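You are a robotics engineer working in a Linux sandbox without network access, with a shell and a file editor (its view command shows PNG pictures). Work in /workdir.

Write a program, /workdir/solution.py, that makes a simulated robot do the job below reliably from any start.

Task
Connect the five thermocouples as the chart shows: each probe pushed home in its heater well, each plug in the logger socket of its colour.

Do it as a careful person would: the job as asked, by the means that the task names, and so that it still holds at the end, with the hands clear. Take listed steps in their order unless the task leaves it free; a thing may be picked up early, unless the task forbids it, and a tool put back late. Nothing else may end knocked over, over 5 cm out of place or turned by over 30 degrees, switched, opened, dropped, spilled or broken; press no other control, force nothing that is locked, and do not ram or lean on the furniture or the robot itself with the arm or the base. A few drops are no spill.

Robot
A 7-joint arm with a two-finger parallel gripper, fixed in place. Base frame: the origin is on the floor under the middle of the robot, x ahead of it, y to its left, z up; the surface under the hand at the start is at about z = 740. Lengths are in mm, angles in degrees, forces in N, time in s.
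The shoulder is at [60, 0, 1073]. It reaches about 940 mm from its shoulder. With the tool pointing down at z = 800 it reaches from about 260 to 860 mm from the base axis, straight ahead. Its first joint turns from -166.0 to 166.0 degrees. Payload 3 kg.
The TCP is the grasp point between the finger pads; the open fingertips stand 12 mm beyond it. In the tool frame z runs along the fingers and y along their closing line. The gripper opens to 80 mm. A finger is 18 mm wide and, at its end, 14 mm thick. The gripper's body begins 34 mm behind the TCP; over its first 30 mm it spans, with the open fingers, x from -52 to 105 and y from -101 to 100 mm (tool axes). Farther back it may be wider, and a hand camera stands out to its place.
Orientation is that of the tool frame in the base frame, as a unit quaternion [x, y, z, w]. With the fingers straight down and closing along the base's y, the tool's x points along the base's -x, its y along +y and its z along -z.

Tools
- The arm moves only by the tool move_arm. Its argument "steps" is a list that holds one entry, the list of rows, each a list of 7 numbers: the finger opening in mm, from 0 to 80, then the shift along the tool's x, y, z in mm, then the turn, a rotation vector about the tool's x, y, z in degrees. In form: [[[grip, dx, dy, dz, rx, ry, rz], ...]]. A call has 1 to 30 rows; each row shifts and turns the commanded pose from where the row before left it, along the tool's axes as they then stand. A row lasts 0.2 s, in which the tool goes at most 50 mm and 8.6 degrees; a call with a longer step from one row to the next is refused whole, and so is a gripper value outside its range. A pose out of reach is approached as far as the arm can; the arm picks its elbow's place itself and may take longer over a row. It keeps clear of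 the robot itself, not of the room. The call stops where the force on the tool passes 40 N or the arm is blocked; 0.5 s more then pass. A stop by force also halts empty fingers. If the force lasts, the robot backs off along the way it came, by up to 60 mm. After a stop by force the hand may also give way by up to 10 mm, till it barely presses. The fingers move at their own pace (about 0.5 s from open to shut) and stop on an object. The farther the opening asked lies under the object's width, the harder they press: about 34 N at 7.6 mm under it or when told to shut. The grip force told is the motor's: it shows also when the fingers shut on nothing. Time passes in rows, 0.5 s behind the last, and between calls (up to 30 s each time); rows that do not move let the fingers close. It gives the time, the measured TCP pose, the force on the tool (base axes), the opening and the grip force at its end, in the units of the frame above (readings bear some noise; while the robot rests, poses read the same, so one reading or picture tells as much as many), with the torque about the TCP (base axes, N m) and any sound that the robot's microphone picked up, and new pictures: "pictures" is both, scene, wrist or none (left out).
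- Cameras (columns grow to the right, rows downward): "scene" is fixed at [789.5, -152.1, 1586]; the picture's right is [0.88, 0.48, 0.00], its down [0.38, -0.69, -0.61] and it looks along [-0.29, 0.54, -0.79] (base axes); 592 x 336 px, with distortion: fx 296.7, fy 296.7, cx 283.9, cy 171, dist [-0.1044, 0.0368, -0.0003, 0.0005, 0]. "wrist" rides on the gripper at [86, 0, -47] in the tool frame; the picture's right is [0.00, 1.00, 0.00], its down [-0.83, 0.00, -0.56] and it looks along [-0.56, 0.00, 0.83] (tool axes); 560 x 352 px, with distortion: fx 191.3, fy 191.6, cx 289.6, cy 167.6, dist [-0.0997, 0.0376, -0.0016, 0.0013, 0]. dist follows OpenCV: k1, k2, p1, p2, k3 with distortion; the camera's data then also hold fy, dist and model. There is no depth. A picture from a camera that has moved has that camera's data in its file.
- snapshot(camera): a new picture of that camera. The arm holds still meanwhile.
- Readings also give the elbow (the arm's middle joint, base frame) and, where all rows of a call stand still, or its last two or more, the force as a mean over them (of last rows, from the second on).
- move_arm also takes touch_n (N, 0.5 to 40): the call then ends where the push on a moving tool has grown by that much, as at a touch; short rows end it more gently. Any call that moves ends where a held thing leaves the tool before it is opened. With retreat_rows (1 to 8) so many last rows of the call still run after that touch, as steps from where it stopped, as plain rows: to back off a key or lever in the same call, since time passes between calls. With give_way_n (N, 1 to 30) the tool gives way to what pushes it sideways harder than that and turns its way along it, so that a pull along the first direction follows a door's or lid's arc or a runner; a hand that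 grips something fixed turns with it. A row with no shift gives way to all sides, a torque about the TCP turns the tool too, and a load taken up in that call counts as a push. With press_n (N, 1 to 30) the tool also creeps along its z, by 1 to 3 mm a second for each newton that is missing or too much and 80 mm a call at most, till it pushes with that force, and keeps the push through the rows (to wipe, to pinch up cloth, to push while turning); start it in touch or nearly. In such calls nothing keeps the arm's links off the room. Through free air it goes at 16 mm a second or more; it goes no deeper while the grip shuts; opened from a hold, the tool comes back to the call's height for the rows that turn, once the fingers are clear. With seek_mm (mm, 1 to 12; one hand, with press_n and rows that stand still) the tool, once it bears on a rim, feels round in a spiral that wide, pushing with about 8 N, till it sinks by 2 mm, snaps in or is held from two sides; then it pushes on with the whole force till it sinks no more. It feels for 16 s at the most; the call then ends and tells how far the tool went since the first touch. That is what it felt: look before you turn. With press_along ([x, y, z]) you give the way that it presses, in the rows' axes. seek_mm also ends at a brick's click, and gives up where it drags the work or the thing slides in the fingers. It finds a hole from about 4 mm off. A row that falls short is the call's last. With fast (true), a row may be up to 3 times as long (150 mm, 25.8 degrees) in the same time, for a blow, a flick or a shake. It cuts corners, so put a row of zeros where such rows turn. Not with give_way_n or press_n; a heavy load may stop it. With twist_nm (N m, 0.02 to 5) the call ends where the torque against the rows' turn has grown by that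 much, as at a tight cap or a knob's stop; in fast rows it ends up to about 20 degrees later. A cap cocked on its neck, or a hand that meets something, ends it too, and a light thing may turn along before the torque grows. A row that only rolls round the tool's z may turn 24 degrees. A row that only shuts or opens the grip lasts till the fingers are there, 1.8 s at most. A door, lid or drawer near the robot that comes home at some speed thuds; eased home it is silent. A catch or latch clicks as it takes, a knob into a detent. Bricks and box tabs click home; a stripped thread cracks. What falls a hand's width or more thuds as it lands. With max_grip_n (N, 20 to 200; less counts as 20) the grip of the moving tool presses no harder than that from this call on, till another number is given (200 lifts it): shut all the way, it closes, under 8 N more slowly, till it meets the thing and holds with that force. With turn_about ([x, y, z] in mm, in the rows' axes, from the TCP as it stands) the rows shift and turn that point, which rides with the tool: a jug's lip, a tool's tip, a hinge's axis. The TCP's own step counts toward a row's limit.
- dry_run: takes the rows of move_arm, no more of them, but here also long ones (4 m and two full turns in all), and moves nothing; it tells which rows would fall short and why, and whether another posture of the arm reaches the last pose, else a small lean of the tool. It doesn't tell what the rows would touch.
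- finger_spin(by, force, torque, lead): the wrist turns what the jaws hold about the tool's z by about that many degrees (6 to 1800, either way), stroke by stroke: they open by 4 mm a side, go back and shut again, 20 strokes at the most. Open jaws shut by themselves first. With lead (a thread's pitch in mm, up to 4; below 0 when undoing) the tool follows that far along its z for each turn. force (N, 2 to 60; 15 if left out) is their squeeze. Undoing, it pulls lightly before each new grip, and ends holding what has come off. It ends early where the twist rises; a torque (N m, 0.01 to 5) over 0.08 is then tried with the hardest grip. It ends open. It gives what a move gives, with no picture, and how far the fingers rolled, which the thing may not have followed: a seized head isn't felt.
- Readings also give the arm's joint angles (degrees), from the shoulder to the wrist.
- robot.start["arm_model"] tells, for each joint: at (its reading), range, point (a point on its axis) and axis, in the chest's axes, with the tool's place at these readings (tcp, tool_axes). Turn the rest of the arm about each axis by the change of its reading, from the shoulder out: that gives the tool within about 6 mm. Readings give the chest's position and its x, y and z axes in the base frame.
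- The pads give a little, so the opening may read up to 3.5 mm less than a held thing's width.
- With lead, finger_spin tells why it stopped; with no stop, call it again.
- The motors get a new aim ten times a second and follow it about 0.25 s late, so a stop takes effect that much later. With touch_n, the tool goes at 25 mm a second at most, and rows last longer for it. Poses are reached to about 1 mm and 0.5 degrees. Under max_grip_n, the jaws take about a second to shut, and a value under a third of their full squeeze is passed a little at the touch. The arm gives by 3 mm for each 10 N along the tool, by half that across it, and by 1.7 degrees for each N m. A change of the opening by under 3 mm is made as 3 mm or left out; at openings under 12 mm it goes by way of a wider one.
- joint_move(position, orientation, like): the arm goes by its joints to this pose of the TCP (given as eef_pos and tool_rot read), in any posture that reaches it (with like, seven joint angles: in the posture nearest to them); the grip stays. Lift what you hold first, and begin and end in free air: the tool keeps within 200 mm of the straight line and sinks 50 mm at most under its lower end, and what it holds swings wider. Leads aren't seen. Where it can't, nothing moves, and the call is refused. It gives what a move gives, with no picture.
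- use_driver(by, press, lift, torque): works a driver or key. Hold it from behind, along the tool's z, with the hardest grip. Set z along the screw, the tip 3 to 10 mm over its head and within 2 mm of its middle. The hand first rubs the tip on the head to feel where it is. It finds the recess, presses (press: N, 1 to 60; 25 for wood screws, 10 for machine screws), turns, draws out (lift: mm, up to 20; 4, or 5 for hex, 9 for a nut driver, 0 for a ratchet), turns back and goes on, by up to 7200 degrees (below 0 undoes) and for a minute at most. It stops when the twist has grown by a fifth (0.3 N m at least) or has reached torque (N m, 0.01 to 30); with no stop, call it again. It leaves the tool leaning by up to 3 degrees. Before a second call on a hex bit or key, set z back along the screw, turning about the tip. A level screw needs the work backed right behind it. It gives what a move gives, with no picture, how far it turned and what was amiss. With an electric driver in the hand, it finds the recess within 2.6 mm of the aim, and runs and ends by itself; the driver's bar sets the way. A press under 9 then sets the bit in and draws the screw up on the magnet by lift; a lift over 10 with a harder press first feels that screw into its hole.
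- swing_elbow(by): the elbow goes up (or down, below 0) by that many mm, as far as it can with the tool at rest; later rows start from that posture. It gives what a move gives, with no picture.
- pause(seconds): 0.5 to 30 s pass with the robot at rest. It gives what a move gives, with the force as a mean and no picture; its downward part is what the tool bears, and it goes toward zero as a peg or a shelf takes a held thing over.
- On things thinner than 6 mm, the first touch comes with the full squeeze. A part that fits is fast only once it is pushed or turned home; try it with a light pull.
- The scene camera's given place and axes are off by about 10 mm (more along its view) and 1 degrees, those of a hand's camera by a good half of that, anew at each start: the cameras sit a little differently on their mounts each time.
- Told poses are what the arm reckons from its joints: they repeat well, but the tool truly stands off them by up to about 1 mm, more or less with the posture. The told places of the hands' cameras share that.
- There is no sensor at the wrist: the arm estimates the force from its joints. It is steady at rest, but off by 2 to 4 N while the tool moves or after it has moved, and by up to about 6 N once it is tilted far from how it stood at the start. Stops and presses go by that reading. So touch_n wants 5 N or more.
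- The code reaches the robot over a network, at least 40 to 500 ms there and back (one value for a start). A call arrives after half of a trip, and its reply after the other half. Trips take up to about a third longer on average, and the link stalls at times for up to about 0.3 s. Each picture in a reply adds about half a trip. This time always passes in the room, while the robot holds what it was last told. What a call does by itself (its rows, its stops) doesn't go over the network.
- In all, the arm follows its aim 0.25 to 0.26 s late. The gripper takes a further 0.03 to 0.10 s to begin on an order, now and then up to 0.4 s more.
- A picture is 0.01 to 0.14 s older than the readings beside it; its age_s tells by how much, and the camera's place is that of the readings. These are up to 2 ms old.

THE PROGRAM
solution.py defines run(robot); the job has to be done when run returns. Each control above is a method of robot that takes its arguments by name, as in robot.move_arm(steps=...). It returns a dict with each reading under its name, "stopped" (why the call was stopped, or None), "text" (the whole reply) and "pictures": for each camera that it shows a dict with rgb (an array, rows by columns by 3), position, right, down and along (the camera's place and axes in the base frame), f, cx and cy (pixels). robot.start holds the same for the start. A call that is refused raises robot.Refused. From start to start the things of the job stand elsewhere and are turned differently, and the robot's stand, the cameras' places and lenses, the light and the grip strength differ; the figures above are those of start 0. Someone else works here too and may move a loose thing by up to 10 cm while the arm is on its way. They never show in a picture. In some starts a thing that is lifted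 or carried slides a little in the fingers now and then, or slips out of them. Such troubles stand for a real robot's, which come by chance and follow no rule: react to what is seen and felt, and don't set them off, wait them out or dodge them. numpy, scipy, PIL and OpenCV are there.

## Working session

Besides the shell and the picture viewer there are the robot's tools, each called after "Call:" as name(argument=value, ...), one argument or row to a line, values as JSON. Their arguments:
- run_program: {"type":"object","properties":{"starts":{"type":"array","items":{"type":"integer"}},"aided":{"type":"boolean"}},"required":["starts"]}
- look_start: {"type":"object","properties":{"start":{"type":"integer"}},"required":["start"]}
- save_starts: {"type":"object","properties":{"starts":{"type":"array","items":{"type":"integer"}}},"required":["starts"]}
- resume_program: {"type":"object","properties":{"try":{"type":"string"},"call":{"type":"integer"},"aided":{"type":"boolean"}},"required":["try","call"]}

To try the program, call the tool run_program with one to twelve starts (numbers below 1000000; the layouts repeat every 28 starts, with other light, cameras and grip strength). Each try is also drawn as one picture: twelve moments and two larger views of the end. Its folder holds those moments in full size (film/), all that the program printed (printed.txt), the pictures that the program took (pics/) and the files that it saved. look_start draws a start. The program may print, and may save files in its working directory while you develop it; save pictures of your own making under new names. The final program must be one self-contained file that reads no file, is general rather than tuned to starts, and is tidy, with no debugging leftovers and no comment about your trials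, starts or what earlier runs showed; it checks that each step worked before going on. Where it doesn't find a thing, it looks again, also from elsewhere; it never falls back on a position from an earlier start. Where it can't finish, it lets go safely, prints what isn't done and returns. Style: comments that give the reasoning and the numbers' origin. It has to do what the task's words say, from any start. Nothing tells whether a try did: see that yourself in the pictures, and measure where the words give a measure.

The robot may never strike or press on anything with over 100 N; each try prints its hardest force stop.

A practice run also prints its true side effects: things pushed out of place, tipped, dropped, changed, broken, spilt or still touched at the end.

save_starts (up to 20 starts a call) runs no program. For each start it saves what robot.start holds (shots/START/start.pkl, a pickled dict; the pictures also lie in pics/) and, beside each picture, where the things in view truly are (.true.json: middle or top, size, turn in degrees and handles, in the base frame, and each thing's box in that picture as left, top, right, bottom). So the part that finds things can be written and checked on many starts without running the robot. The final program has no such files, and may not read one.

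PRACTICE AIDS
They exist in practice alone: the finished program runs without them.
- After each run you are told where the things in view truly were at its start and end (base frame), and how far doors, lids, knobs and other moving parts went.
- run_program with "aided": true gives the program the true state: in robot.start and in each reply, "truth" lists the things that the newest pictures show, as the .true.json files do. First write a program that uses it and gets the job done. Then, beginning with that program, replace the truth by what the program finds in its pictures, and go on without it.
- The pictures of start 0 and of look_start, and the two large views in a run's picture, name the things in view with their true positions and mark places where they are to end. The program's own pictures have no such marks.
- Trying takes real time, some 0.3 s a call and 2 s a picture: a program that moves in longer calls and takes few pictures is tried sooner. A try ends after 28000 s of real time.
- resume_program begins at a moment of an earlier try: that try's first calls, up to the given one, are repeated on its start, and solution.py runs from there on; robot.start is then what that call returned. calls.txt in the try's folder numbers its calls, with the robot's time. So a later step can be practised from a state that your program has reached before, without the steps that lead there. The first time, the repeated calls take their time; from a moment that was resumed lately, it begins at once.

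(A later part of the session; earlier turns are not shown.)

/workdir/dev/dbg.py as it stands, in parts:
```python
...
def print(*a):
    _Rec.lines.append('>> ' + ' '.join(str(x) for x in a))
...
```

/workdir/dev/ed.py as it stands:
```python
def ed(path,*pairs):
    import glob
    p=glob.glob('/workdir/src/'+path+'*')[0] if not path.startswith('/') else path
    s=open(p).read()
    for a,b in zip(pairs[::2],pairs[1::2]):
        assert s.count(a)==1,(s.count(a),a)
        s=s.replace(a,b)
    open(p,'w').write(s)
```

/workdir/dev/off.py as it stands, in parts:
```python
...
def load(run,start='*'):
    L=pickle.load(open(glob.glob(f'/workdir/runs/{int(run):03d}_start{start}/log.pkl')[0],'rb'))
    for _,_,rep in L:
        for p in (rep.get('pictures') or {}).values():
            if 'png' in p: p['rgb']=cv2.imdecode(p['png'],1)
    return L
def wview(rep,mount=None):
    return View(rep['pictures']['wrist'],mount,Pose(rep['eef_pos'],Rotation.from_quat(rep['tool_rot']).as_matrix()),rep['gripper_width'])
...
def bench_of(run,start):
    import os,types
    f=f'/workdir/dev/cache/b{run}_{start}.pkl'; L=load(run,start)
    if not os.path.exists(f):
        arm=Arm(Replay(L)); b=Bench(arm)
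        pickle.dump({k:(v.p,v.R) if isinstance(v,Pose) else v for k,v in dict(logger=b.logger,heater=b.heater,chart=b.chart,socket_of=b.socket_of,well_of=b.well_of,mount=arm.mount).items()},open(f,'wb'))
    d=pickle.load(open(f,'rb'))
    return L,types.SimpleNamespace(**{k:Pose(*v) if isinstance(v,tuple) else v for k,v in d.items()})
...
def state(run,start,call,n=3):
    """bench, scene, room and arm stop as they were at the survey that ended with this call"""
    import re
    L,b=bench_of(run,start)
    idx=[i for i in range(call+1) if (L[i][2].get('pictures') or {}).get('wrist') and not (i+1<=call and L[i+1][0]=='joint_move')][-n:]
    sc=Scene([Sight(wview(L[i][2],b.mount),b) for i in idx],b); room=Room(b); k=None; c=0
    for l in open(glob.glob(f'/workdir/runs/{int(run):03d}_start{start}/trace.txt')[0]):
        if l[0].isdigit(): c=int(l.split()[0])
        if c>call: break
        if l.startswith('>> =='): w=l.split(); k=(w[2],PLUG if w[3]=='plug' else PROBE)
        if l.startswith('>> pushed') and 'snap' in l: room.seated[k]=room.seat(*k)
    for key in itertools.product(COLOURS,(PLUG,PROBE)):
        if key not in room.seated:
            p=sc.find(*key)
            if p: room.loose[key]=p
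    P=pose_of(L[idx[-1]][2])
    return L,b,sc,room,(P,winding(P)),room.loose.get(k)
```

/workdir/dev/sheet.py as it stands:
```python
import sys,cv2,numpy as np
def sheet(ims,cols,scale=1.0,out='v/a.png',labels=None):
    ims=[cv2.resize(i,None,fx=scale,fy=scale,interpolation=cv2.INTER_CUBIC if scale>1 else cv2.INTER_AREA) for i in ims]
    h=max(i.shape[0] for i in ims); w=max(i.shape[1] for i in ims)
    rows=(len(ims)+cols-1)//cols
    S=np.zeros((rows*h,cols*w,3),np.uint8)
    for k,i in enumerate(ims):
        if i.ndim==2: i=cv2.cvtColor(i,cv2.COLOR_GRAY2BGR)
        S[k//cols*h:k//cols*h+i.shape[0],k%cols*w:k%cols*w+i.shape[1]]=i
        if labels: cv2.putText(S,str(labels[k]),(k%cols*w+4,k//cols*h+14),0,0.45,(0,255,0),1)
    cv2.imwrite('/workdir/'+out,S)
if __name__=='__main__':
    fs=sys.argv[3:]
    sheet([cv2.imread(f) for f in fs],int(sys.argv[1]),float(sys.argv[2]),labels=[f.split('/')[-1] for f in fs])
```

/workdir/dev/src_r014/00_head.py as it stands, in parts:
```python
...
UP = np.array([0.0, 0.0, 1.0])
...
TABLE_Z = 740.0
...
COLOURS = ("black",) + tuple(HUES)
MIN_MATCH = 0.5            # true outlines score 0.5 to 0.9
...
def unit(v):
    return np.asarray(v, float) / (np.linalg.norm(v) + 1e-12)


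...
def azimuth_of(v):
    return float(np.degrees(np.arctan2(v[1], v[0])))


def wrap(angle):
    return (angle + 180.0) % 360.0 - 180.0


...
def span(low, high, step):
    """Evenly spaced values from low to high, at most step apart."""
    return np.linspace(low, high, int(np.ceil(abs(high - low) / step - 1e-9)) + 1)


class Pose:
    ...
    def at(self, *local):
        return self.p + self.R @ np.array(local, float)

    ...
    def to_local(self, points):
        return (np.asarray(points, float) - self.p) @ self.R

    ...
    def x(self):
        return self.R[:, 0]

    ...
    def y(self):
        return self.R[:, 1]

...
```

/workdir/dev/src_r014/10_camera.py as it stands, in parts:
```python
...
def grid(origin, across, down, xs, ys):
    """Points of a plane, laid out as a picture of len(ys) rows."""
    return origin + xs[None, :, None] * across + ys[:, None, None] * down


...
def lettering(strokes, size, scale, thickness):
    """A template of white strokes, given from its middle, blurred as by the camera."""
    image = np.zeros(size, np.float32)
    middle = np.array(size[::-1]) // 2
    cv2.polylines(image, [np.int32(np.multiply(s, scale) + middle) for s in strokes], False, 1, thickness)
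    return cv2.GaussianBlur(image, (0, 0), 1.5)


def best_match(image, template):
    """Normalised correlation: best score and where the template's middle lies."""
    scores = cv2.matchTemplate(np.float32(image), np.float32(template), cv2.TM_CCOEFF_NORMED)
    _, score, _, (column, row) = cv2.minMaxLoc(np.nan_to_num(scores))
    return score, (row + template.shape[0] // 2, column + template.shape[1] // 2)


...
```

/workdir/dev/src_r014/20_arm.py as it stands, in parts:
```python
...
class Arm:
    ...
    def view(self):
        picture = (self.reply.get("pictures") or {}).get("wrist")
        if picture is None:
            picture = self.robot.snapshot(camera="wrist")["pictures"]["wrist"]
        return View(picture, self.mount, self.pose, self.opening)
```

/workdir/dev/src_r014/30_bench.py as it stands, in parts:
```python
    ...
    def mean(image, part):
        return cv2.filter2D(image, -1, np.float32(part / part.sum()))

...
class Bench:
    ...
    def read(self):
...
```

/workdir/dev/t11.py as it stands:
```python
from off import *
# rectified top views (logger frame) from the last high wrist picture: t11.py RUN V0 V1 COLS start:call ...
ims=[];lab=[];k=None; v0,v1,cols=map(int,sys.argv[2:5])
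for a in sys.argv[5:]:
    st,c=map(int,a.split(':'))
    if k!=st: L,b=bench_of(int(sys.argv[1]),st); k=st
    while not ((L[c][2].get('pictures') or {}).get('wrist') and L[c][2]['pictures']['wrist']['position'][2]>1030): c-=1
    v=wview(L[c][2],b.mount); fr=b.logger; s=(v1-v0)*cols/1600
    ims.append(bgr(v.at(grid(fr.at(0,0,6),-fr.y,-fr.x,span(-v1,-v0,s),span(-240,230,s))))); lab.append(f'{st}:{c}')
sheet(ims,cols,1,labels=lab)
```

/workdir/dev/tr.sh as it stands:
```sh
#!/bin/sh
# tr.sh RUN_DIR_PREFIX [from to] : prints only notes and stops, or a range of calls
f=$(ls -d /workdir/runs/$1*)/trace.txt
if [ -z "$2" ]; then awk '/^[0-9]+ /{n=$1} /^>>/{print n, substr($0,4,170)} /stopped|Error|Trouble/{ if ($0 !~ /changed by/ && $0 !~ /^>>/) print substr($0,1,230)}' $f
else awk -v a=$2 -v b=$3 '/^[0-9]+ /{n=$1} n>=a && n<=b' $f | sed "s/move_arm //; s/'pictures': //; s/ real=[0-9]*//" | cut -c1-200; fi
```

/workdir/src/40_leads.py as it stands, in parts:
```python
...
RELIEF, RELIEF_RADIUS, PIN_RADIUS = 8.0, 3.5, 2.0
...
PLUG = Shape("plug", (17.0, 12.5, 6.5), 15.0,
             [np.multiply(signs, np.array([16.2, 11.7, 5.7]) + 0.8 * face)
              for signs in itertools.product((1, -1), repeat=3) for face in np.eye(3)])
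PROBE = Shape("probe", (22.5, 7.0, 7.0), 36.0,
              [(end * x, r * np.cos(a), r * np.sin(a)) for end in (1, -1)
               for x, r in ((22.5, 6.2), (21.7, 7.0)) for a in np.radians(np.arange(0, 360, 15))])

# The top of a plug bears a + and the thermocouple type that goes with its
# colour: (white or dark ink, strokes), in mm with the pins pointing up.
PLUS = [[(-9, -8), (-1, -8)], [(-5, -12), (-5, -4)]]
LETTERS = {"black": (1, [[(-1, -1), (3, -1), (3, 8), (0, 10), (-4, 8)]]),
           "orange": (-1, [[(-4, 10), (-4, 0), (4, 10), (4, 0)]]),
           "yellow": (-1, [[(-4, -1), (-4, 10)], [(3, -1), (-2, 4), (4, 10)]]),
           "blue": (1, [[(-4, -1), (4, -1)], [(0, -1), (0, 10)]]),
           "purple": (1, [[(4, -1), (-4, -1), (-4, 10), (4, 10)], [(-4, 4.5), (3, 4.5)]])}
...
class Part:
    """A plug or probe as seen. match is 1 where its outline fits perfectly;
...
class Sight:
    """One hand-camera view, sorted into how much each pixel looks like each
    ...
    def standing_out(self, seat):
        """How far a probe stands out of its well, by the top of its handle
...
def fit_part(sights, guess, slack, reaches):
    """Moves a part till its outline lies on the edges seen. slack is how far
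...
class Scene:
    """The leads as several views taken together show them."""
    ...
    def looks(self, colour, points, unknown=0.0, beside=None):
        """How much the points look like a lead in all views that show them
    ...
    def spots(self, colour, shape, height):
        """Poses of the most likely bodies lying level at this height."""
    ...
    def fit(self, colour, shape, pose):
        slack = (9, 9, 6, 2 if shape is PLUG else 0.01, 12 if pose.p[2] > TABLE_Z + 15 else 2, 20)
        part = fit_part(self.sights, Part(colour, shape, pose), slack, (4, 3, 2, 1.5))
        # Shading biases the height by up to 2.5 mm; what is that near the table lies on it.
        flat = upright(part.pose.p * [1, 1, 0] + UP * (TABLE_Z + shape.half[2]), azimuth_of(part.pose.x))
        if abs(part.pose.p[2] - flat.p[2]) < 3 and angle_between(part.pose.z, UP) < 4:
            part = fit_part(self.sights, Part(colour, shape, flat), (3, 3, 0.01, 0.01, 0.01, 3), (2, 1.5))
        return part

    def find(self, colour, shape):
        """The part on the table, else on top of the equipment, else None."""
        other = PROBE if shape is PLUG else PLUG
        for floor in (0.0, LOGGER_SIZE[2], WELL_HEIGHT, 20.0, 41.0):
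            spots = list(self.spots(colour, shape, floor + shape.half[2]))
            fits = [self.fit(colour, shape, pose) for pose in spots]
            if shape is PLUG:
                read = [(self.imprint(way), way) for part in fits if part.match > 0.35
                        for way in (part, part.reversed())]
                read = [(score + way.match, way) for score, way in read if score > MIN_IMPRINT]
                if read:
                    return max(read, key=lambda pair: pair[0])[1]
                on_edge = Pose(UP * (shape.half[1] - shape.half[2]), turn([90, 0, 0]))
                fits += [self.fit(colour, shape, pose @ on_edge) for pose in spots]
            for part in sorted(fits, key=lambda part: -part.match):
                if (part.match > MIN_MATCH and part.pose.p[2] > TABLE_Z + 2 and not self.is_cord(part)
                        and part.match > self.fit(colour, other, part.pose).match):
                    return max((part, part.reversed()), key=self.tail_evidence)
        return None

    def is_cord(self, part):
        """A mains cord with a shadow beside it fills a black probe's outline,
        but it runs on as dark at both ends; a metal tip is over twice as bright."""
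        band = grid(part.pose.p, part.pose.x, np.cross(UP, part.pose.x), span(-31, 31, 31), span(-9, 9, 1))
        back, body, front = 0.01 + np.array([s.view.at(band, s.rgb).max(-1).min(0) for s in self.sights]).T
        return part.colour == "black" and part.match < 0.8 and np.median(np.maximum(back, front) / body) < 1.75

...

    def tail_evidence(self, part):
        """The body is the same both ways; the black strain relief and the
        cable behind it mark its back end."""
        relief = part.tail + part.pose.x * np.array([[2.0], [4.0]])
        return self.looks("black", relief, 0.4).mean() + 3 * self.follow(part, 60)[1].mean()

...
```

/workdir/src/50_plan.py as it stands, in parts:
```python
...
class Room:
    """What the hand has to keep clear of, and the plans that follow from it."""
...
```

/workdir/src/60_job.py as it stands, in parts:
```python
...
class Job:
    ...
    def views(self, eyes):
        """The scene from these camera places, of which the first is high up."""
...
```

View /workdir/v/a.png

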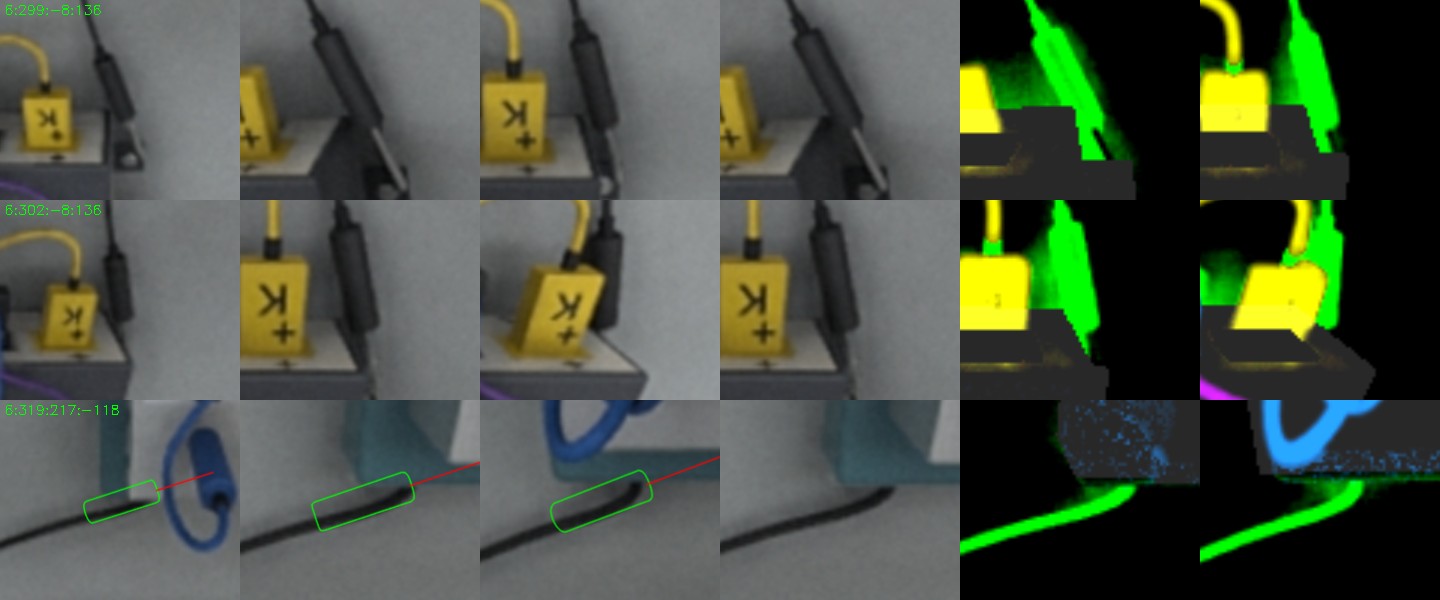

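```bash
cd /workdir/dev && cat > t17.py <<'E'
from off import *
from multiprocessing import Pool
np.set_printoptions(suppress=True)
def truth(r):
    out={};c=None
    for t in r.get('truth') or []:
        if 'lead' in t['name']: c=t['name'].split()[0]
        elif 'thermocouple' in t['name'] and c: out.setdefault((c,PLUG if 'plug' in t['name'] else PROBE),t)
    return out
def one(d):
    run=int(d.split('/')[-1][:3]); st=d.split('start')[1]; L,b=bench_of(run,st); calls=[];out=[]
    for l in open(d+'/trace.txt'):
        if l[0].isdigit(): c=int(l.split()[0])
        if l.startswith('>> ==') and (' black ' in l or 'probe' in l): calls.append((c,'black' in l))
    calls=[c for i,(c,k) in enumerate(calls) if k or i%3==0][:9]
    for call in calls:
        idx=[i for i in range(call+1) if (L[i][2].get('pictures') or {}).get('wrist') and L[i+1][0]!='joint_move'][-3:]
        T={}
        for i in idx: T.update(truth(L[i][2]))
        sc=Scene([Sight(wview(L[i][2],b.mount),b) for i in idx],b); seen=[]
        for floor in (0,20):
          for pose in sc.spots('black',PROBE,floor+7):
            q=sc.fit('black',PROBE,pose)
            if q.match<.45 or any(np.linalg.norm(q.pose.p-s)<4 for s in seen): continue
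            seen.append(q.pose.p)
            lab='other'
            for sh in (PLUG,PROBE):
                t=T.get(('black',sh))
                if t:
                    dd=min(np.linalg.norm((q.pose.at(s*14,0,0)-t['centre'])) for s in(1,-1))
                    if dd<35: lab=sh.name+('' if dd<4.5 or sh is PLUG else '~')
            ev=[];dk=[]
            for s in sc.sights:
                ac=unit(np.cross(q.pose.x,q.pose.p-s.view.pose.p))
                g=s.view.at(grid(q.pose.p,q.pose.x,ac,span(-18,18,3),span(-4.5,4.5,1.5)),s.rgb).mean(-1)
                pr=np.median(g,1); ev.append((pr.max()+.01)/(pr.min()+.01)); dk.append(pr.max())
            fill=sc.looks('black',grid(q.pose.p,q.pose.x,np.cross(UP,q.pose.x),span(-18,18,3),span(-5,5,2.5)),0.5).mean(1).min()
            out.append((lab,f'{run}:{st}:{call}',b.logger.to_local(q.pose.p).round(),q.match,sc.is_cord(q),np.median(ev),np.median(dk),fill,sc.fit('black',PLUG,q.pose).match))
    return out
D=sorted(glob.glob('/workdir/runs/014_*')+glob.glob('/workdir/runs/018_*'))
R=sum(Pool(2).map(one,D,1),[]); pickle.dump(R,open('cache/t17.pkl','wb'))
E
time python3 t17.py; python3 - <<'E'
import pickle,numpy as np
R=pickle.load(open('/workdir/dev/cache/t17.pkl','rb'))
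for lab in('probe','probe~','plug','other'):
    E=np.array([r[3:] for r in R if r[0]==lab],float); print(lab,len(E))
    for n,c in zip('match cord even dark fill other'.split(),E.T): print('  ',n,np.percentile(c,[0,5,25,50,75,95,100]).round(2))
for r in R:
    if r[0]=='probe' and (r[3]<.75 or r[5]>1.45): print(r[:3],np.round(r[3:],2))
print()
for r in R:
    if r[0]=='other' and r[5]<1.7 and r[3]>.5: print(r[:3],np.round(r[3:],2))
E
```

```text
probe 134
   match [0.45 0.53 0.62 0.82 0.89 0.92 0.95]
   cord [0. 0. 0. 0. 0. 0. 1.]
   even [1.05 1.19 1.28 1.38 1.49 1.83 2.21]
   dark [0.05 0.31 0.33 0.35 0.37 0.44 0.54]
   fill [0.35 0.71 0.92 0.96 0.98 1.   1.  ]
   other [0.28 0.31 0.34 0.39 0.44 0.52 0.62]
probe~ 199
   match [0.45 0.46 0.51 0.6  0.66 0.8  0.89]
   cord [0. 0. 0. 0. 1. 1. 1.]
   even [1.   1.21 1.32 1.42 1.62 1.95 2.65]
   dark [0.   0.31 0.34 0.36 0.42 0.52 0.86]
   fill [0.18 0.52 0.7  0.82 0.91 1.   1.  ]
   other [0.17 0.28 0.33 0.38 0.45 0.59 0.85]
plug 84
   match [0.45 0.45 0.48 0.51 0.53 0.63 0.71]
   cord [0. 0. 0. 0. 1. 1. 1.]
   even [1.12 1.24 1.31 1.45 1.72 2.2  2.51]
   dark [0.29 0.32 0.36 0.4  0.47 0.58 0.68]
   fill [0.41 0.45 0.55 0.63 0.7  0.87 0.99]
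   other [0.38 0.43 0.56 0.74 0.82 0.85 0.86]
other 527
   match [0.45 0.45 0.47 0.51 0.58 0.67 0.78]
   cord [0. 0. 1. 1. 1. 1. 1.]
   even [1.   1.81 2.31 2.6  3.09 4.02 6.19]
   dark [0.   0.53 0.65 0.81 0.87 0.96 1.  ]
   fill [0.   0.   0.01 0.13 0.3  0.47 0.99]
   other [0.18 0.26 0.3  0.39 0.48 0.59 0.66]
('probe', '14:0:46', array([ -5., 231.,   7.])) [0.9  0.   1.51 0.37 0.93 0.33]
('probe', '14:0:46', array([ -9., 229.,   7.])) [0.81 0.   1.53 0.37 0.93 0.3 ]
('probe', '14:0:58', array([-19., 234.,   7.])) [0.68 0.   1.42 0.31 0.99 0.37]
('probe', '14:0:86', array([-19., 234.,   7.])) [0.88 0.   1.48 0.36 0.99 0.36]
('probe', '14:0:199', array([-30., 231.,   7.])) [0.57 0.   1.5  0.34 0.98 0.5 ]
('probe', '14:0:204', array([-29., 231.,   7.])) [0.56 0.   1.64 0.34 0.97 0.5 ]
('probe', '14:0:204', array([-20., 218.,   7.])) [0.53 0.   1.36 0.45 0.72 0.42]
('probe', '14:0:209', array([-30., 232.,   7.])) [0.53 0.   1.59 0.34 0.98 0.5 ]
('probe', '14:0:209', array([-20., 218.,   7.])) [0.55 0.   1.31 0.41 0.76 0.43]
('probe', '14:0:214', array([-30., 231.,   7.])) [0.56 0.   1.54 0.34 0.99 0.49]
('probe', '14:0:214', array([-21., 219.,  10.])) [0.55 0.   1.3  0.41 0.75 0.4 ]
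('probe', '14:0:267', array([-34., 229.,   7.])) [0.82 0.   1.7  0.33 1.   0.43]
('probe', '14:10:33', array([ 13., 235.,   7.])) [0.65 0.   1.49 0.32 1.   0.43]
('probe', '14:10:33', array([ 18., 218.,   7.])) [0.55 0.   1.16 0.39 0.69 0.4 ]
('probe', '14:10:265', array([  1., 236.,   7.])) [0.88 0.   1.47 0.39 0.95 0.33]
('probe', '14:10:331', array([ -3., 237.,   7.])) [0.85 0.   1.89 0.44 0.77 0.3 ]
('probe', '14:11:48', array([-30., 221.,   7.])) [0.88 0.   1.49 0.37 0.92 0.37]
('probe', '14:11:60', array([-37., 234.,   7.])) [0.62 0.   1.55 0.31 0.98 0.54]
('probe', '14:11:180', array([-44., 232.,   7.])) [0.61 0.   1.28 0.33 0.99 0.58]
('probe', '14:11:180', array([-26., 216.,   7.])) [0.55 0.   1.19 0.36 0.73 0.36]
('probe', '14:2:33', array([ 18., 242.,   7.])) [0.67 0.   1.57 0.35 1.   0.38]
('probe', '14:2:191', array([ 15., 227.,   7.])) [0.74 0.   1.23 0.33 0.93 0.5 ]
('probe', '14:2:253', array([ 17., 209.,   7.])) [0.78 0.   1.46 0.34 1.   0.51]
('probe', '14:3:33', array([-22., 209.,   7.])) [0.71 0.   1.2  0.3  0.98 0.36]
('probe', '14:3:185', array([-21., 209.,   7.])) [0.79 0.   1.98 0.54 0.71 0.3 ]
('probe', '14:3:239', array([-24., 208.,   7.])) [0.73 0.   1.95 0.31 1.   0.41]
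('probe', '14:3:288', array([-23., 209.,   7.])) [0.7  0.   1.19 0.31 0.99 0.49]
('probe', '14:3:300', array([-23., 211.,   7.])) [0.66 0.   1.52 0.35 0.95 0.41]
('probe', '14:3:312', array([-35., 249.,   7.])) [0.67 0.   1.27 0.32 0.95 0.39]
('probe', '14:4:95', array([-13., 305.,   7.])) [0.68 1.   1.76 0.43 0.75 0.45]
('probe', '14:4:111', array([  2., 288.,   7.])) [0.79 0.   1.54 0.39 0.94 0.42]
('probe', '14:4:181', array([-20., 220.,   7.])) [0.6  0.   1.39 0.34 0.98 0.49]
('probe', '14:4:181', array([-15., 200.,   7.])) [0.54 0.   1.05 0.35 0.7  0.43]
('probe', '14:4:190', array([-19., 220.,   7.])) [0.61 0.   1.38 0.34 0.99 0.53]
('probe', '14:4:190', array([-14., 200.,   7.])) [0.53 0.   1.08 0.35 0.71 0.43]
('probe', '14:4:199', array([-19., 220.,   7.])) [0.6  0.   1.47 0.34 0.98 0.54]
('probe', '14:4:199', array([-14., 200.,   7.])) [0.53 0.   1.08 0.35 0.73 0.43]
('probe', '14:4:248', array([-20., 219.,   7.])) [0.64 0.   1.43 0.43 0.86 0.4 ]
('probe', '14:4:303', array([-20., 219.,   7.])) [0.59 0.   1.92 0.35 0.98 0.46]
('probe', '14:4:303', array([-16., 199.,   7.])) [0.51 0.   1.12 0.35 0.73 0.38]
('probe', '14:5:34', array([-52., 243.,   7.])) [0.84 0.   1.51 0.37 0.96 0.38]
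('probe', '14:5:219', array([-49., 226.,   7.])) [0.67 0.   1.88 0.33 0.88 0.51]
('probe', '14:6:33', array([-18., 229.,   7.])) [0.91 0.   1.5  0.35 0.95 0.31]
('probe', '14:6:45', array([-22., 236.,   7.])) [0.58 0.   1.35 0.3  0.99 0.47]
('probe', '14:6:109', array([-55., 187.,   7.])) [0.61 1.   1.34 0.35 0.99 0.41]
('probe', '14:6:203', array([-65., 189.,   7.])) [0.62 0.   1.34 0.33 0.99 0.42]
('probe', '14:6:203', array([-62., 173.,   9.])) [0.55 0.   1.43 0.44 0.71 0.41]
('probe', '14:6:203', array([-67., 188.,  12.])) [0.58 0.   1.54 0.33 1.   0.41]
('probe', '14:6:216', array([ 49., 246.,   7.])) [0.53 0.   2.16 0.42 0.91 0.48]
('probe', '14:6:228', array([-25., 207.,   7.])) [0.65 0.   1.59 0.39 0.92 0.39]
('probe', '14:6:240', array([-111.,  165.,    7.])) [0.58 0.   1.58 0.4  0.9  0.47]
('probe', '14:6:283', array([-112.,  163.,    7.])) [0.57 0.   1.8  0.46 0.8  0.5 ]
('probe', '14:7:36', array([ 60., 242.,   7.])) [0.65 0.   1.43 0.34 0.99 0.44]
('probe', '14:7:126', array([-59., 274.,   7.])) [0.79 0.   1.55 0.42 0.85 0.34]
('probe', '14:7:169', array([ 90., 339.,   7.])) [0.87 0.   1.8  0.45 0.94 0.43]
('probe', '14:8:416', array([-175.,  195.,    7.])) [0.76 0.   1.72 0.44 0.51 0.61]
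('probe', '14:9:33', array([-61., 162.,   7.])) [0.62 0.   1.27 0.34 0.98 0.48]
('probe', '14:9:33', array([-58., 156.,  13.])) [0.5  0.   1.47 0.4  0.78 0.45]
('probe', '14:9:77', array([-61., 163.,   7.])) [0.63 0.   1.3  0.36 0.97 0.45]
('probe', '14:9:108', array([-60., 162.,   7.])) [0.62 0.   1.28 0.37 0.97 0.46]
('probe', '14:9:158', array([-61., 163.,   7.])) [0.61 0.   1.28 0.36 0.97 0.44]
('probe', '14:9:167', array([-61., 163.,   7.])) [0.62 0.   1.28 0.36 0.97 0.45]
('probe', '14:9:176', array([-60., 163.,   7.])) [0.62 0.   1.27 0.34 0.97 0.45]
('probe', '14:9:220', array([-60., 163.,   7.])) [0.57 0.   1.22 0.36 0.98 0.42]
('probe', '14:9:220', array([-55., 155.,   7.])) [0.45 0.   1.21 0.34 0.83 0.45]
('probe', '18:0:21', array([ -5., 230.,   7.])) [0.9  0.   1.59 0.36 0.92 0.33]
('probe', '18:0:159', array([ -5., 233.,   7.])) [0.75 0.   2.21 0.46 0.86 0.38]
('probe', '18:1:164', array([-17., 150.,   7.])) [0.69 0.   1.49 0.44 0.35 0.3 ]
('probe', '18:1:232', array([-17., 150.,   7.])) [0.86 0.   1.46 0.37 0.89 0.35]
('probe', '18:2:173', array([ 54., 218.,   7.])) [0.82 0.   1.6  0.32 1.   0.52]
('probe', '18:3:382', array([-16., 209.,   7.])) [0.69 0.   1.38 0.33 0.96 0.32]
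('probe', '18:3:399', array([-32., 241.,   7.])) [0.66 0.   1.34 0.33 0.94 0.33]
('probe', '18:4:178', array([143., 228.,   7.])) [0.87 0.   1.52 0.33 1.   0.62]
('probe', '18:4:284', array([144., 228.,   7.])) [0.9  0.   1.61 0.31 1.   0.59]
('probe', '18:6:21', array([-18., 229.,   7.])) [0.9  0.   1.49 0.35 0.95 0.31]
('probe', '18:6:228', array([-18., 132.,   7.])) [0.63 1.   1.24 0.31 0.96 0.4 ]
('probe', '18:7:137', array([ 63., 215.,   7.])) [0.84 0.   1.6  0.05 0.82 0.44]
('probe', '18:7:229', array([ 22., 163.,   7.])) [0.68 0.   1.45 0.35 0.96 0.52]
('probe', '18:7:263', array([-59., 275.,   7.])) [0.9  0.   1.58 0.43 0.89 0.34]
('probe', '18:8:366', array([-85., 183.,   7.])) [0.66 0.   1.43 0.38 0.72 0.28]
('probe', '18:8:428', array([-86., 182.,   7.])) [0.6  0.   1.42 0.33 0.7  0.35]

('other', '14:10:432', array([-18., 143.,  30.])) [0.52 1.   1.63 0.59 0.29 0.39]
('other', '14:11:192', array([252., 233.,  26.])) [0.57 1.   1.61 0.74 0.07 0.35]
('other', '14:2:203', array([-13., -92.,   7.])) [0.58 1.   1.23 0.37 0.69 0.49]
('other', '14:2:208', array([-13., -90.,   7.])) [0.52 0.   1.22 0.34 0.73 0.42]
('other', '14:2:213', array([-11., -93.,   7.])) [0.51 1.   1.24 0.32 0.63 0.43]
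('other', '14:2:302', array([-11., -92.,   7.])) [0.54 1.   1.46 0.37 0.69 0.43]
('other', '14:6:283', array([-145.,  191.,    7.])) [0.56 1.   1.   0.   0.57 0.26]
('other', '14:9:77', array([143., 157.,   7.])) [0.65 1.   1.69 0.54 0.4  0.53]
('other', '18:2:173', array([ 26., 197.,  20.])) [0.59 0.   1.47 0.26 0.99 0.66]
real	2m15.786s
user	4m24.396s
sys	0m2.503s
```

```bash
cd /workdir && cat runs/01[4-8]_*/trace.txt | grep -E '^[0-9]+ move_arm' | sed -E 's/.*q=\[[^]]*\] //; s/stopped.*//' | sort | uniq -c | sort -rn | head; echo; cat runs/018_*/trace.txt runs/014_*/trace.txt | grep -B2 '^>> pushed' | grep -c entered; for r in 014 018; do cat runs/${r}_*/trace.txt | grep '^>>' | awk '$2=="=="{k=$4} $2=="entered"{e=$5; n=1} $2=="pushed"{ if(n) printf "%s:%s/%s%s ", substr(k,2,1), e, $3, ($NF=="snap"?"":"!"); else printf "(%s%s) ", $3, ($NF=="snap"?"":"!"); n=0}'; echo; done; grep -n -A9 "^>> out [23]" runs/018_*/trace.txt | cut -c1-190 | sed 's/.*trace.txt//' | head -24
```

```text
   6551  
    168 snap 
      6 thud 
      2 pop 
      1 thud, thud 

170
l:7.9/-0.8 l:5.5/0.6! (-1.2) l:6.1/-1.7 l:8.0/-1.1 r:19.1/2.0 r:20.4/-0.4 r:20.4/0.2 r:20.6/0.4 l:6.8/-0.9 l:7.3/-0.6 l:7.9/-1.2 l:8.0/-1.1 l:7.3/-0.9 r:20.9/0.3 r:20.0/0.7 r:20.6/2.8 r:20.1/0.9 r:19.0/1.0 l:6.3/3.7! (-4.0) l:7.6/-0.6 l:8.9/-1.2 l:6.3/0.9! (-0.9) l:5.8/3.3! (-4.3) r:14.1/0.6 r:16.6/-1.2 r:15.6/11.4! (-0.7) r:19.8/0.6 r:15.6/-0.7 l:7.5/-1.2 l:7.7/-1.2 l:7.4/-0.8 r:18.3/-0.6 r:20.9/-0.7 r:19.7/-0.7 l:7.4/-0.1 l:7.2/-1.9 l:6.8/-1.3 r:20.8/-0.1 r:16.2/0.4 r:19.8/-0.4 l:8.1/-0.7 l:6.0/-0.7 l:7.0/-0.9 l:8.3/-1.6 l:8.0/-1.1 r:18.9/-0.8 r:20.2/-1.3 r:19.2/-0.4 r:20.4/0.2 r:20.1/2.2! (0.8) l:6.8/-1.4 l:7.8/-1.5 l:7.7/-0.6 l:7.3/-2.6 r:20.1/-0.4 r:19.3/1.2 r:19.7/0.6 l:6.8/-0.9 l:7.8/-0.5 l:7.7/-1.5 l:7.9/-0.8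 l:7.2/-0.6 r:19.3/0.9 r:20.9/-0.2 r:19.9/0.6 r:20.0/0.0 r:20.6/-0.5 l:7.6/-1.1 l:7.4/-1.4 l:6.3/2.9! (-1.0) r:21.1/-0.7 l:8.7/-1.4 l:7.5/-1.3 l:7.6/-1.7 l:8.7/-1.2 r:19.6/0.2 r:20.3/-0.6 l:6.8/-0.1 l:8.2/-1.0 l:8.3/-1.2 l:5.4/0.1 r:15.2/13.4! (-1.5) r:18.6/-0.5 r:19.5/-1.4 l:8.1/-1.2 l:7.2/-0.4 l:7.9/-1.0 r:19.9/0.0 r:20.8/-0.3 r:18.7/4.7! (1.7) 
l:8.6/-0.5 l:6.5/-0.1 l:6.4/0.9! (-1.2) l:7.2/-0.9 l:7.5/-2.0 r:18.8/1.1 r:20.2/-0.9 r:19.6/-0.9 r:19.5/1.6 r:20.0/0.2 l:8.0/-0.4 l:5.4/5.4! (-1.5) l:8.2/-0.8 l:7.7/-1.0 l:7.2/-1.0 r:20.1/-0.1 r:20.5/0.2 r:20.5/0.6 (-3.4) r:19.6/0.3 r:13.4/19.6! (-0.4) l:8.4/-0.8 l:6.0/-1.0 l:6.5/-0.6 l:7.2/-0.9 l:7.1/-1.3 r:19.8/-0.1 r:20.1/-0.0 (0.0) r:20.5/-0.7 r:19.5/0.9 r:20.1/0.2 l:7.8/-0.7 l:9.1/-1.2 l:6.2/-0.2 l:8.6/-0.9 l:7.6/-0.6 r:17.2/-1.0 r:20.0/0.1 r:18.9/2.9! (2.4!) r:20.2/0.2 r:19.9/3.3! (2.1!) r:19.7/-1.3 r:20.2/-0.2 l:6.9/0.0 l:6.3/-1.1 l:8.0/-0.7 l:7.2/-2.3 l:6.3/-2.1 r:18.9/1.3 r:20.3/-0.9 r:19.7/1.0 r:20.1/0.0 l:8.5/-0.7 l:7.6/-1.0 l:7.2/2.1! (-1.4) l:7.9/-1.3 l:7.6/-1.0 r:19.9/0.1 r:20.4/-0.5 r:20.6/-1.0 r:20.3/-0.1 l:8.5/-0.6 l:7.6/-0.9 l:7.7/-0.9 l:9.1/-1.1 l:8.2/-0.9 r:19.9/-0.5 r:19.9/0.6 r:20.4/0.2 r:19.5/1.1 r:20.7/-0.5 l:5.2/6.4! (-1.2) l:6.2/5.2! (-1.2) l:7.5/-0.9 l:6.0/4.7! (-2.5) r:18.2/-0.3 r:14.0/-0.6 l:5.2/6.2! (1.9!) l:7.6/1.2! (0.6) r:11.2/23.8! (21.0!) r:19.6/0.4 
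:257:>> out 3.75 T[-3  0  0] y135.0 t1
-258-197 move_arm n=10 {'pictures': 'both'} t=592.4 real=917 p=[496.3, 539.1, 924.5] F=[-0.3, -1.4, -0.6] w=25.7 q=[76, 38, -30, 91, 22, 56, -6]  
-259-198 move_arm n=3 {} t=594.0 real=921 p=[496.8, 539.7, 885.0] F=[1.6, -0.6, 2.1] w=25.7 q=[75, 42, -30, 91, 24, 53, -8]  
-260-199 move_arm n=7 {'touch_n': 9} t=596.1 real=928 p=[496.1, 539.0, 868.4] F=[1.2, -0.4, 3.2] w=25.7 q=[75, 43, -29, 91, 25, 51, -8]  
-261-200 move_arm n=1 {'pictures': 'both'} t=597.1 real=932 p=[496.1, 538.9, 868.8] F=[2.1, -1.2, 2.7] w=13.4 q=[75, 43, -29, 91, 25, 52, -8]  
-262-201 move_arm n=10 {'pictures': 'both'} t=600.0 real=941 p=[496.3, 538.9, 888.4] F=[0.7, -0.7, -1.7] w=13.4 q=[75, 41, -29, 91, 24, 54, -7] pop 
-263-202 move_arm n=22 {'pictures': 'both', 'twist_nm': 1.0} t=605.2 real=955 p=[496.3, 539.3, 888.7] F=[4.3, -1.0, 0.2] w=13.4 q=[61, 37, -12, 92, 9, 50, -98]  
-264-203 move_arm n=25 {'pictures': 'both', 'touch_n': 22} t=611.2 real=971 p=[497.4, 539.5, 865.4] F=[1.2, -1.3, 2.5] w=13.4 q=[61, 40, -12, 92, 10, 48, -99] snap s
-265->> pushed -3.4 [-2.5 -1.8 -0.1] snap
-266-204 move_arm n=1 {} t=612.4 real=973 p=[496.0, 539.0, 865.6] F=[1.5, -0.6, 2.2] w=23.5 q=[61, 39, -12, 92, 10, 48, -99]  
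--
:265:>> out 2.5 T[0 0 1] y135.0 t0
-266-207 move_arm n=10 {'pictures': 'both'} t=622.4 real=870 p=[697.7, 409.1, 924.1] F=[0.6, 0.2, -1.9] w=25.7 q=[50, 51, -28, 67, 23, 66, -22]  
-267-208 move_arm n=3 {} t=624.0 real=871 p=[698.0, 408.9, 884.2] F=[1.4, -1.0, -0.5] w=25.7 q=[50, 53, -26, 69, 24, 62, -23]  
-268-209 move_arm n=7 {'touch_n': 9} t=626.1 real=874 p=[698.0, 409.8, 869.0] F=[-0.5, 1.3, -2.8] w=25.7 q=[49, 54, -26, 68, 24, 61, -23]  
-269-210 move_arm n=1 {'pictures': 'both'} t=627.3 real=876 p=[697.8, 409.8, 868.9] F=[-1.0, 1.6, -3.0] w=13.0 q=[49, 54, -26, 68, 24, 61, -23]  
-270-211 move_arm n=10 {'pictures': 'both'} t=630.2 real=883 p=[698.0, 409.9, 891.2] F=[1.3, 1.3, -4.2] w=13.0 q=[49, 53, -26, 68, 23, 63, -23]  
-271-212 move_arm n=22 {'pictures': 'both', 'twist_nm': 1.0} t=635.6 real=894 p=[697.1, 409.7, 889.5] F=[0.9, 0.3, -2.4] w=13.0 q=[40, 50, -11, 69, 9, 61, -116] pop 
-272-213 move_arm n=25 {'pictures': 'both', 'touch_n': 22} t=641.4 real=908 p=[698.0, 409.7, 868.9] F=[-0.3, -1.5, -2.1] w=13.0 q=[39, 52, -10, 69, 9, 59, -116] snap
-273->> pushed 0.0 [ 2.1 -0.8 -1.3] snap
-274-214 move_arm n=1 {} t=643.4 real=910 p=[698.1, 409.7, 869.3] F=[-0.5, -1.7, -1.7] w=22.9 q=[39, 52, -10, 69, 9, 59, -116]  
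```

```bash
cd /workdir/dev && rm -f ../v/a.png && python3 t11.py 18 60 480 3 8:21 8:38 8:50 && ./tr.sh 018_start8 | head -12
```

```text
18 outward {'black': 202, 'yellow': -297, 'orange': 269, 'blue': 210, 'purple': -245}
21 == black plug [ -9. 190.   6.] -11 0.82 free 200.0 T[-1 -1  0] y-56.0 t90
23 hover 0.73 [-0.5  0.  -0.1] -0.1
27 held T[-1  0 -1] y-56.0 t90
28 held T[ 0  0 -1] y-44.0 t95
31 entered 0 0 5.2 [-0.2  0.8 -3.2]
32 pushed 6.4 [-1.8 -2.3 -1.3] 
33 pushed -1.2 [-3.8 -1.2 -0.7] snap
38 == blue plug [235. 247.   6.] 35 0.87 free 200.0 T[-2  0  0] y-10.0 t90
39 tow [146. 243.  12.] [-60.  -2.   0.]
50 == blue plug [176. 248.   6.] 37 0.81 free 200.0 T[-1  0 -1] y-8.0 t90
51 tow [ 80. 247.  12.] [-86. -51.   0.]
```

View /workdir/v/a.png

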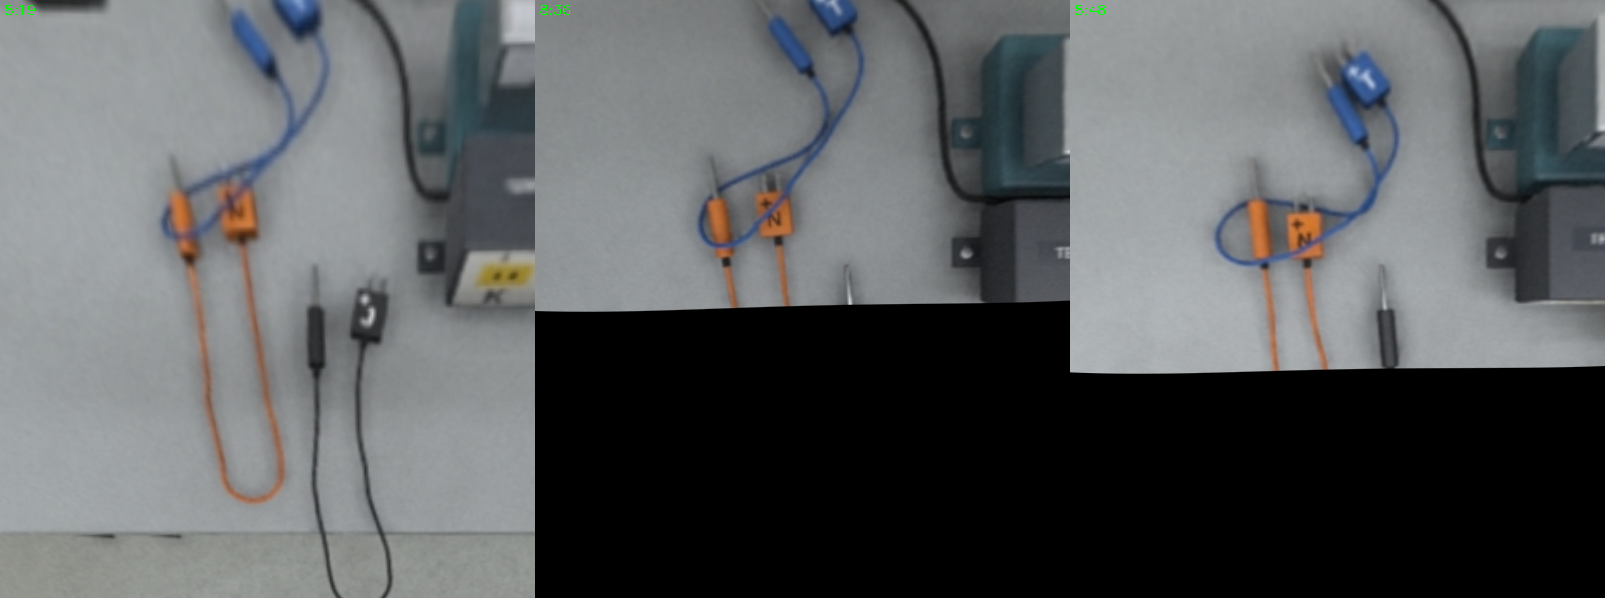

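```bash
cd /workdir/dev && cp -r ../src src_r018 && python3 - <<'E'
from ed import ed
ed('40','''        slack = (9, 9, 6, 2 if shape is PLUG else 0.01, 12 if pose.p[2] > TABLE_Z + 15 else 2, 20)
''','''        roll = 2 if shape is PLUG else 0.01
        slack = (9, 9, 6, roll, 12 if pose.p[2] > TABLE_Z + 15 else 2, 20)
''','''            part = fit_part(self.sights, Part(colour, shape, flat), (3, 3, 0.01, 0.01, 0.01, 3), (2, 1.5))
        return part
''','''            return fit_part(self.sights, Part(colour, shape, flat), (3, 3, 0.01, 0.01, 0.01, 3), (2, 1.5))
        return fit_part(self.sights, part, (3, 3, 3, 3 * roll, 15, 5), (2, 1.5))
''',
'''            for part in sorted(fits, key=lambda part: -part.match):
                if (part.match > MIN_MATCH and part.pose.p[2] > TABLE_Z + 2 and not self.is_cord(part)
                        and part.match''','''            for part in sorted(fits, key=self.merit, reverse=True):
                if (self.merit(part) > MIN_MATCH and part.pose.p[2] > TABLE_Z + 2
                        and part.match''')
s=open('/workdir/src/40_leads.py').read()
a=s.index('    def is_cord'); b=s.index('    def tail_evidence')
s=s[:a]+'''    def merit(self, part):
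        """A mains cord with its shadow has the outline of a black probe, but is
        not black all across: real bodies are, to 0.85, and cords to under 0.5."""
        stripes = grid(part.pose.p, part.pose.x, np.cross(UP, part.pose.x), span(-15, 15, 3), span(-5, 5, 2.5))
        solid = self.looks("black", stripes, 0.5).mean(1).min() / 0.85 if part.colour == "black" else 1
        return part.match * min(solid, 1)

    def prints(self, plug, play):
        """(score, mm toward the cable) of a plug's print in the two best views."""
        ink, letter = LETTERS[plug.colour]
        template = ink * lettering(PLUS + letter, (55, 39), 2, 4)
        ys = span(-13.5 - play, 13.5 + play, 0.5)
        face = grid(plug.pose.at(0, 0, PLUG.half[2]), -plug.pose.y, -plug.pose.x, span(-11, 11, 0.5), ys)
        found = sorted(best_match(s.view.at(face).mean(-1), template) for s in self.sights)
        return np.mean([(score, ys[row]) for score, (row, _) in found[-2:]], 0)

    def imprint(self, plug):
        """How well a plug's upper face shows its print where it should be."""
        return float(self.prints(plug, 1.5)[0])

'''+s[b:]
open('/workdir/src/40_leads.py','w').write(s)
E
cat > t18.py <<'E'
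from off import *
np.set_printoptions(suppress=True)
for a in sys.argv[1:]:
    run,st,call=map(int,a.split(':'))
    L,b,sc,room,here,p=state(run,st,call)
    if p is None: print(a,None); continue
    mid=p.pose.at((p.shape.nose-RELIEF)/2,0,0)
    t=min([t for t in L[call][2]['truth'] if p.shape.name in t['name']],key=lambda t:np.linalg.norm(t['centre']-mid))
    print(a,p.colour,p.shape.name,b.logger.to_local(p.pose.p).round(),'m %.2f'%p.match,'pitch %.0f roll %.0f'%(np.degrees(np.arcsin(p.pose.x[2])),np.degrees(np.arcsin(p.pose.y[2]))),'err',(t['centre']-mid).round(1),'yaw %.0f'%wrap(azimuth_of(p.pose.x)-90-t['yaw']),'tilt',t['tilt'])
E
python3 t18.py 18:4:214 18:4:224 18:3:244 18:8:242 18:8:269 18:8:383 18:8:411 18:8:428 18:6:319
cat > t19.py <<'E'
from off import *
np.set_printoptions(suppress=True)
for d in sorted(glob.glob('/workdir/runs/014_*')+glob.glob('/workdir/runs/018_*')):
    run=int(d.split('/')[-1][:3]); st=d.split('start')[1]; L,b=bench_of(run,st); room=Room(b)
    idx=[i for i in range(len(L)) if (L[i][2].get('pictures') or {}).get('wrist') and not(i+1<len(L) and L[i+1][0]=='joint_move')][-6:-1]
    S=[Sight(wview(L[i][2],b.mount),b) for i in idx]; T=[t for i in idx for t in L[i][2]['truth']]
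    o=[]
    for sh in(PLUG,PROBE):
      for c in COLOURS:
        seat=room.seat(c,sh); mid=seat.pose.at((sh.nose-RELIEF)/2,0,0)
        t=min([t for t in T if sh.name in t['name']],key=lambda t:np.linalg.norm(t['centre']-mid)); e=(mid-t['centre'])
        tr='%.0f'%(e@seat.pose.x) if np.linalg.norm(e)<15 else 'X'
        if sh is PLUG: o.append('%s:%.2f,%.1f'%(tr,*Scene(S[:3],b).prints(seat,8)))
        else: o.append(tr+':'+','.join('-' if (v:=s.standing_out(seat)) is None else '%.0f'%v for s in S[3:]))
      o.append('|')
    print(run,st,*o)
E
python3 t19.py | sed 's/-0\([:, ]\)/0\1/g'
```

```text
18:4:214 orange probe [-27. 160.  18.] m 0.90 pitch -4 roll -0 err [ 2.4  0.7 -3.2] yaw -173 tilt 78
18:4:224 orange probe [-27. 160.  17.] m 0.90 pitch -13 roll -1 err [ 1.  -0.3 -0. ] yaw -178 tilt 78
18:3:244 orange probe [-42. 115.  29.] m 0.89 pitch 32 roll 0 err [-0.5  1.3  1.1] yaw -5 tilt 128
18:8:242 orange plug [ -2. 238.   6.] m 0.87 pitch -0 roll 0 err [-0.9 -2.4  1.5] yaw -1 tilt 84
18:8:269 orange plug [  0. 246.  12.] m 0.86 pitch -11 roll -3 err [-0.6 -1.8  0.3] yaw -1 tilt 81
18:8:383 orange probe [-120.  104.   10.] m 0.91 pitch 3 roll -0 err [-0.6 -1.  -0.7] yaw 3 tilt 95
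18:8:411 orange probe [-127.  109.   13.] m 0.71 pitch -2 roll -0 err [ 0.2 -1.1 -0.3] yaw -0 tilt 91
18:8:428 orange probe [-126.   -3.   11.] m 0.75 pitch 4 roll -0 err [ 0.5 -1.2 -0.5] yaw 177 tilt 96
18:6:319 None
14 0 X:0.24,2.0 0:0.77,-0.8 0:0.87,-1.2 0:0.78,-0.5 0:0.70,-0.8 | X:-,- 0:-,0 3:1,2 0:-2,0 0:1,-2 |
14 1 -1:0.67,-0.5 -1:0.87,-1.0 -1:0.90,-1.0 -1:0.81,-0.5 -1:0.85,-1.0 | 0:2,3 0:0,0 3:4,5 0:0,0 0:1,0 |
14 10 -1:0.68,-0.5 -1:0.83,-0.8 -1:0.83,-1.0 -1:0.84,-0.5 -1:0.77,-1.0 | 0:-2,3 0:-1,2 0:0,-1 0:0,1 0:1,0 |
14 11 0:0.81,-0.2 -1:0.87,-0.8 X:0.32,4.5 0:0.86,-0.5 X:0.05,-2.8 | 0:2,4 0:0,1 X:-,- 0:-1,1 X:-,- |
14 2 X:0.32,1.8 -2:0.87,-0.8 -1:0.88,-1.5 -1:0.88,-1.0 X:0.16,8.0 | X:-,- 0:-2,0 0:0,1 0:-1,1 X:-,- |
14 3 -2:0.64,-0.8 -2:0.80,-0.8 -1:0.82,-1.2 -2:0.84,-0.8 -2:0.77,-0.8 | 0:-2,4 0:-2,1 3:2,4 0:-1,1 0:0,0 |
14 4 X:0.25,3.0 0:0.82,-1.0 0:0.82,-1.5 0:0.89,-0.8 0:0.78,-0.8 | X:-,- 0:0,0 X:-,- 0:-1,2 0:2,-1 |
14 5 -2:0.68,-0.8 -2:0.83,-0.5 -1:0.83,-1.2 -2:0.87,-0.5 -1:0.66,-0.8 | 0:-2,3 0:-2,0 0:0,1 0:-1,0 0:0,-2 |
14 6 X:0.27,-2.2 0:0.82,-0.8 0:0.87,-1.2 0:0.86,0.5 X:0.15,1.8 | X:-,- X:-,- 0:0,-1 X:-,- X:-,- |
14 7 -2:0.90,-0.2 -1:0.80,-0.8 X:0.28,0.5 -1:0.88,-0.2 -2:0.82,-0.8 | X:-,- 0:-2,0 X:-,- X:-,- 0:-1,0 |
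14 8 0:0.77,-0.8 0:0.84,-0.8 X:0.26,-0.2 0:0.85,-0.5 0:0.81,-0.8 | X:-,- 0:-1,- X:-,- 0:-1,2 0:2,0 |
14 9 X:0.18,2.5 -2:0.78,-0.8 -1:0.76,-1.2 -1:0.79,-0.2 X:0.15,-1.0 | X:-,- 3:1,4 0:0,-1 0:-1,2 X:-,- |
18 0 0:0.83,-0.8 0:0.84,-0.8 0:0.77,-1.5 0:0.87,-0.5 0:0.79,-0.8 | 0:2,4 0:-2,1 0:1,1 0:-1,1 0:-,-2 |
18 1 -1:0.74,-0.5 -1:0.87,-1.0 -1:0.86,-1.2 -1:0.77,-0.5 -1:0.70,-0.8 | 0:2,4 0:0,0 0:0,0 0:0,0 0:1,-1 |
18 2 -1:0.74,-0.8 -1:0.88,-1.0 0:0.88,-1.2 -1:0.78,-0.8 -1:0.78,-0.8 | 0:2,4 0:0,1 0:0,1 0:-2,2 0:0,-1 |
18 3 -2:0.89,-0.5 -2:0.67,-1.0 -1:0.85,-1.2 -2:0.86,-0.8 -2:0.76,-0.8 | 0:0,4 0:-2,- 0:1,0 0:-2,2 0:2,1 |
18 4 -1:0.85,-0.2 0:0.78,-0.5 0:0.86,-1.0 -1:0.86,-0.2 0:0.81,-0.5 | 0:2,4 0:2,0 X:-,- 0:-1,0 0:2,-1 |
18 6 0:0.80,-0.5 -1:0.83,-1.0 0:0.83,-1.0 0:0.71,-0.5 -1:0.83,-1.0 | X:-,- 0:0,1 0:1,0 0:-1,1 0:0,-1 |
18 7 -2:0.83,-0.5 -2:0.81,-1.0 -2:0.83,-1.0 -2:0.88,-0.5 -2:0.81,-0.5 | 0:2,3 0:0,0 0:0,1 0:0,1 0:0,-2 |
18 8 0:0.91,-0.8 0:0.87,-0.8 3:0.88,1.0 0:0.57,-0.8 0:0.84,-1.0 | X:-,- 0:-1,2 0:0,2 X:-,- 0:1,-1 |
```

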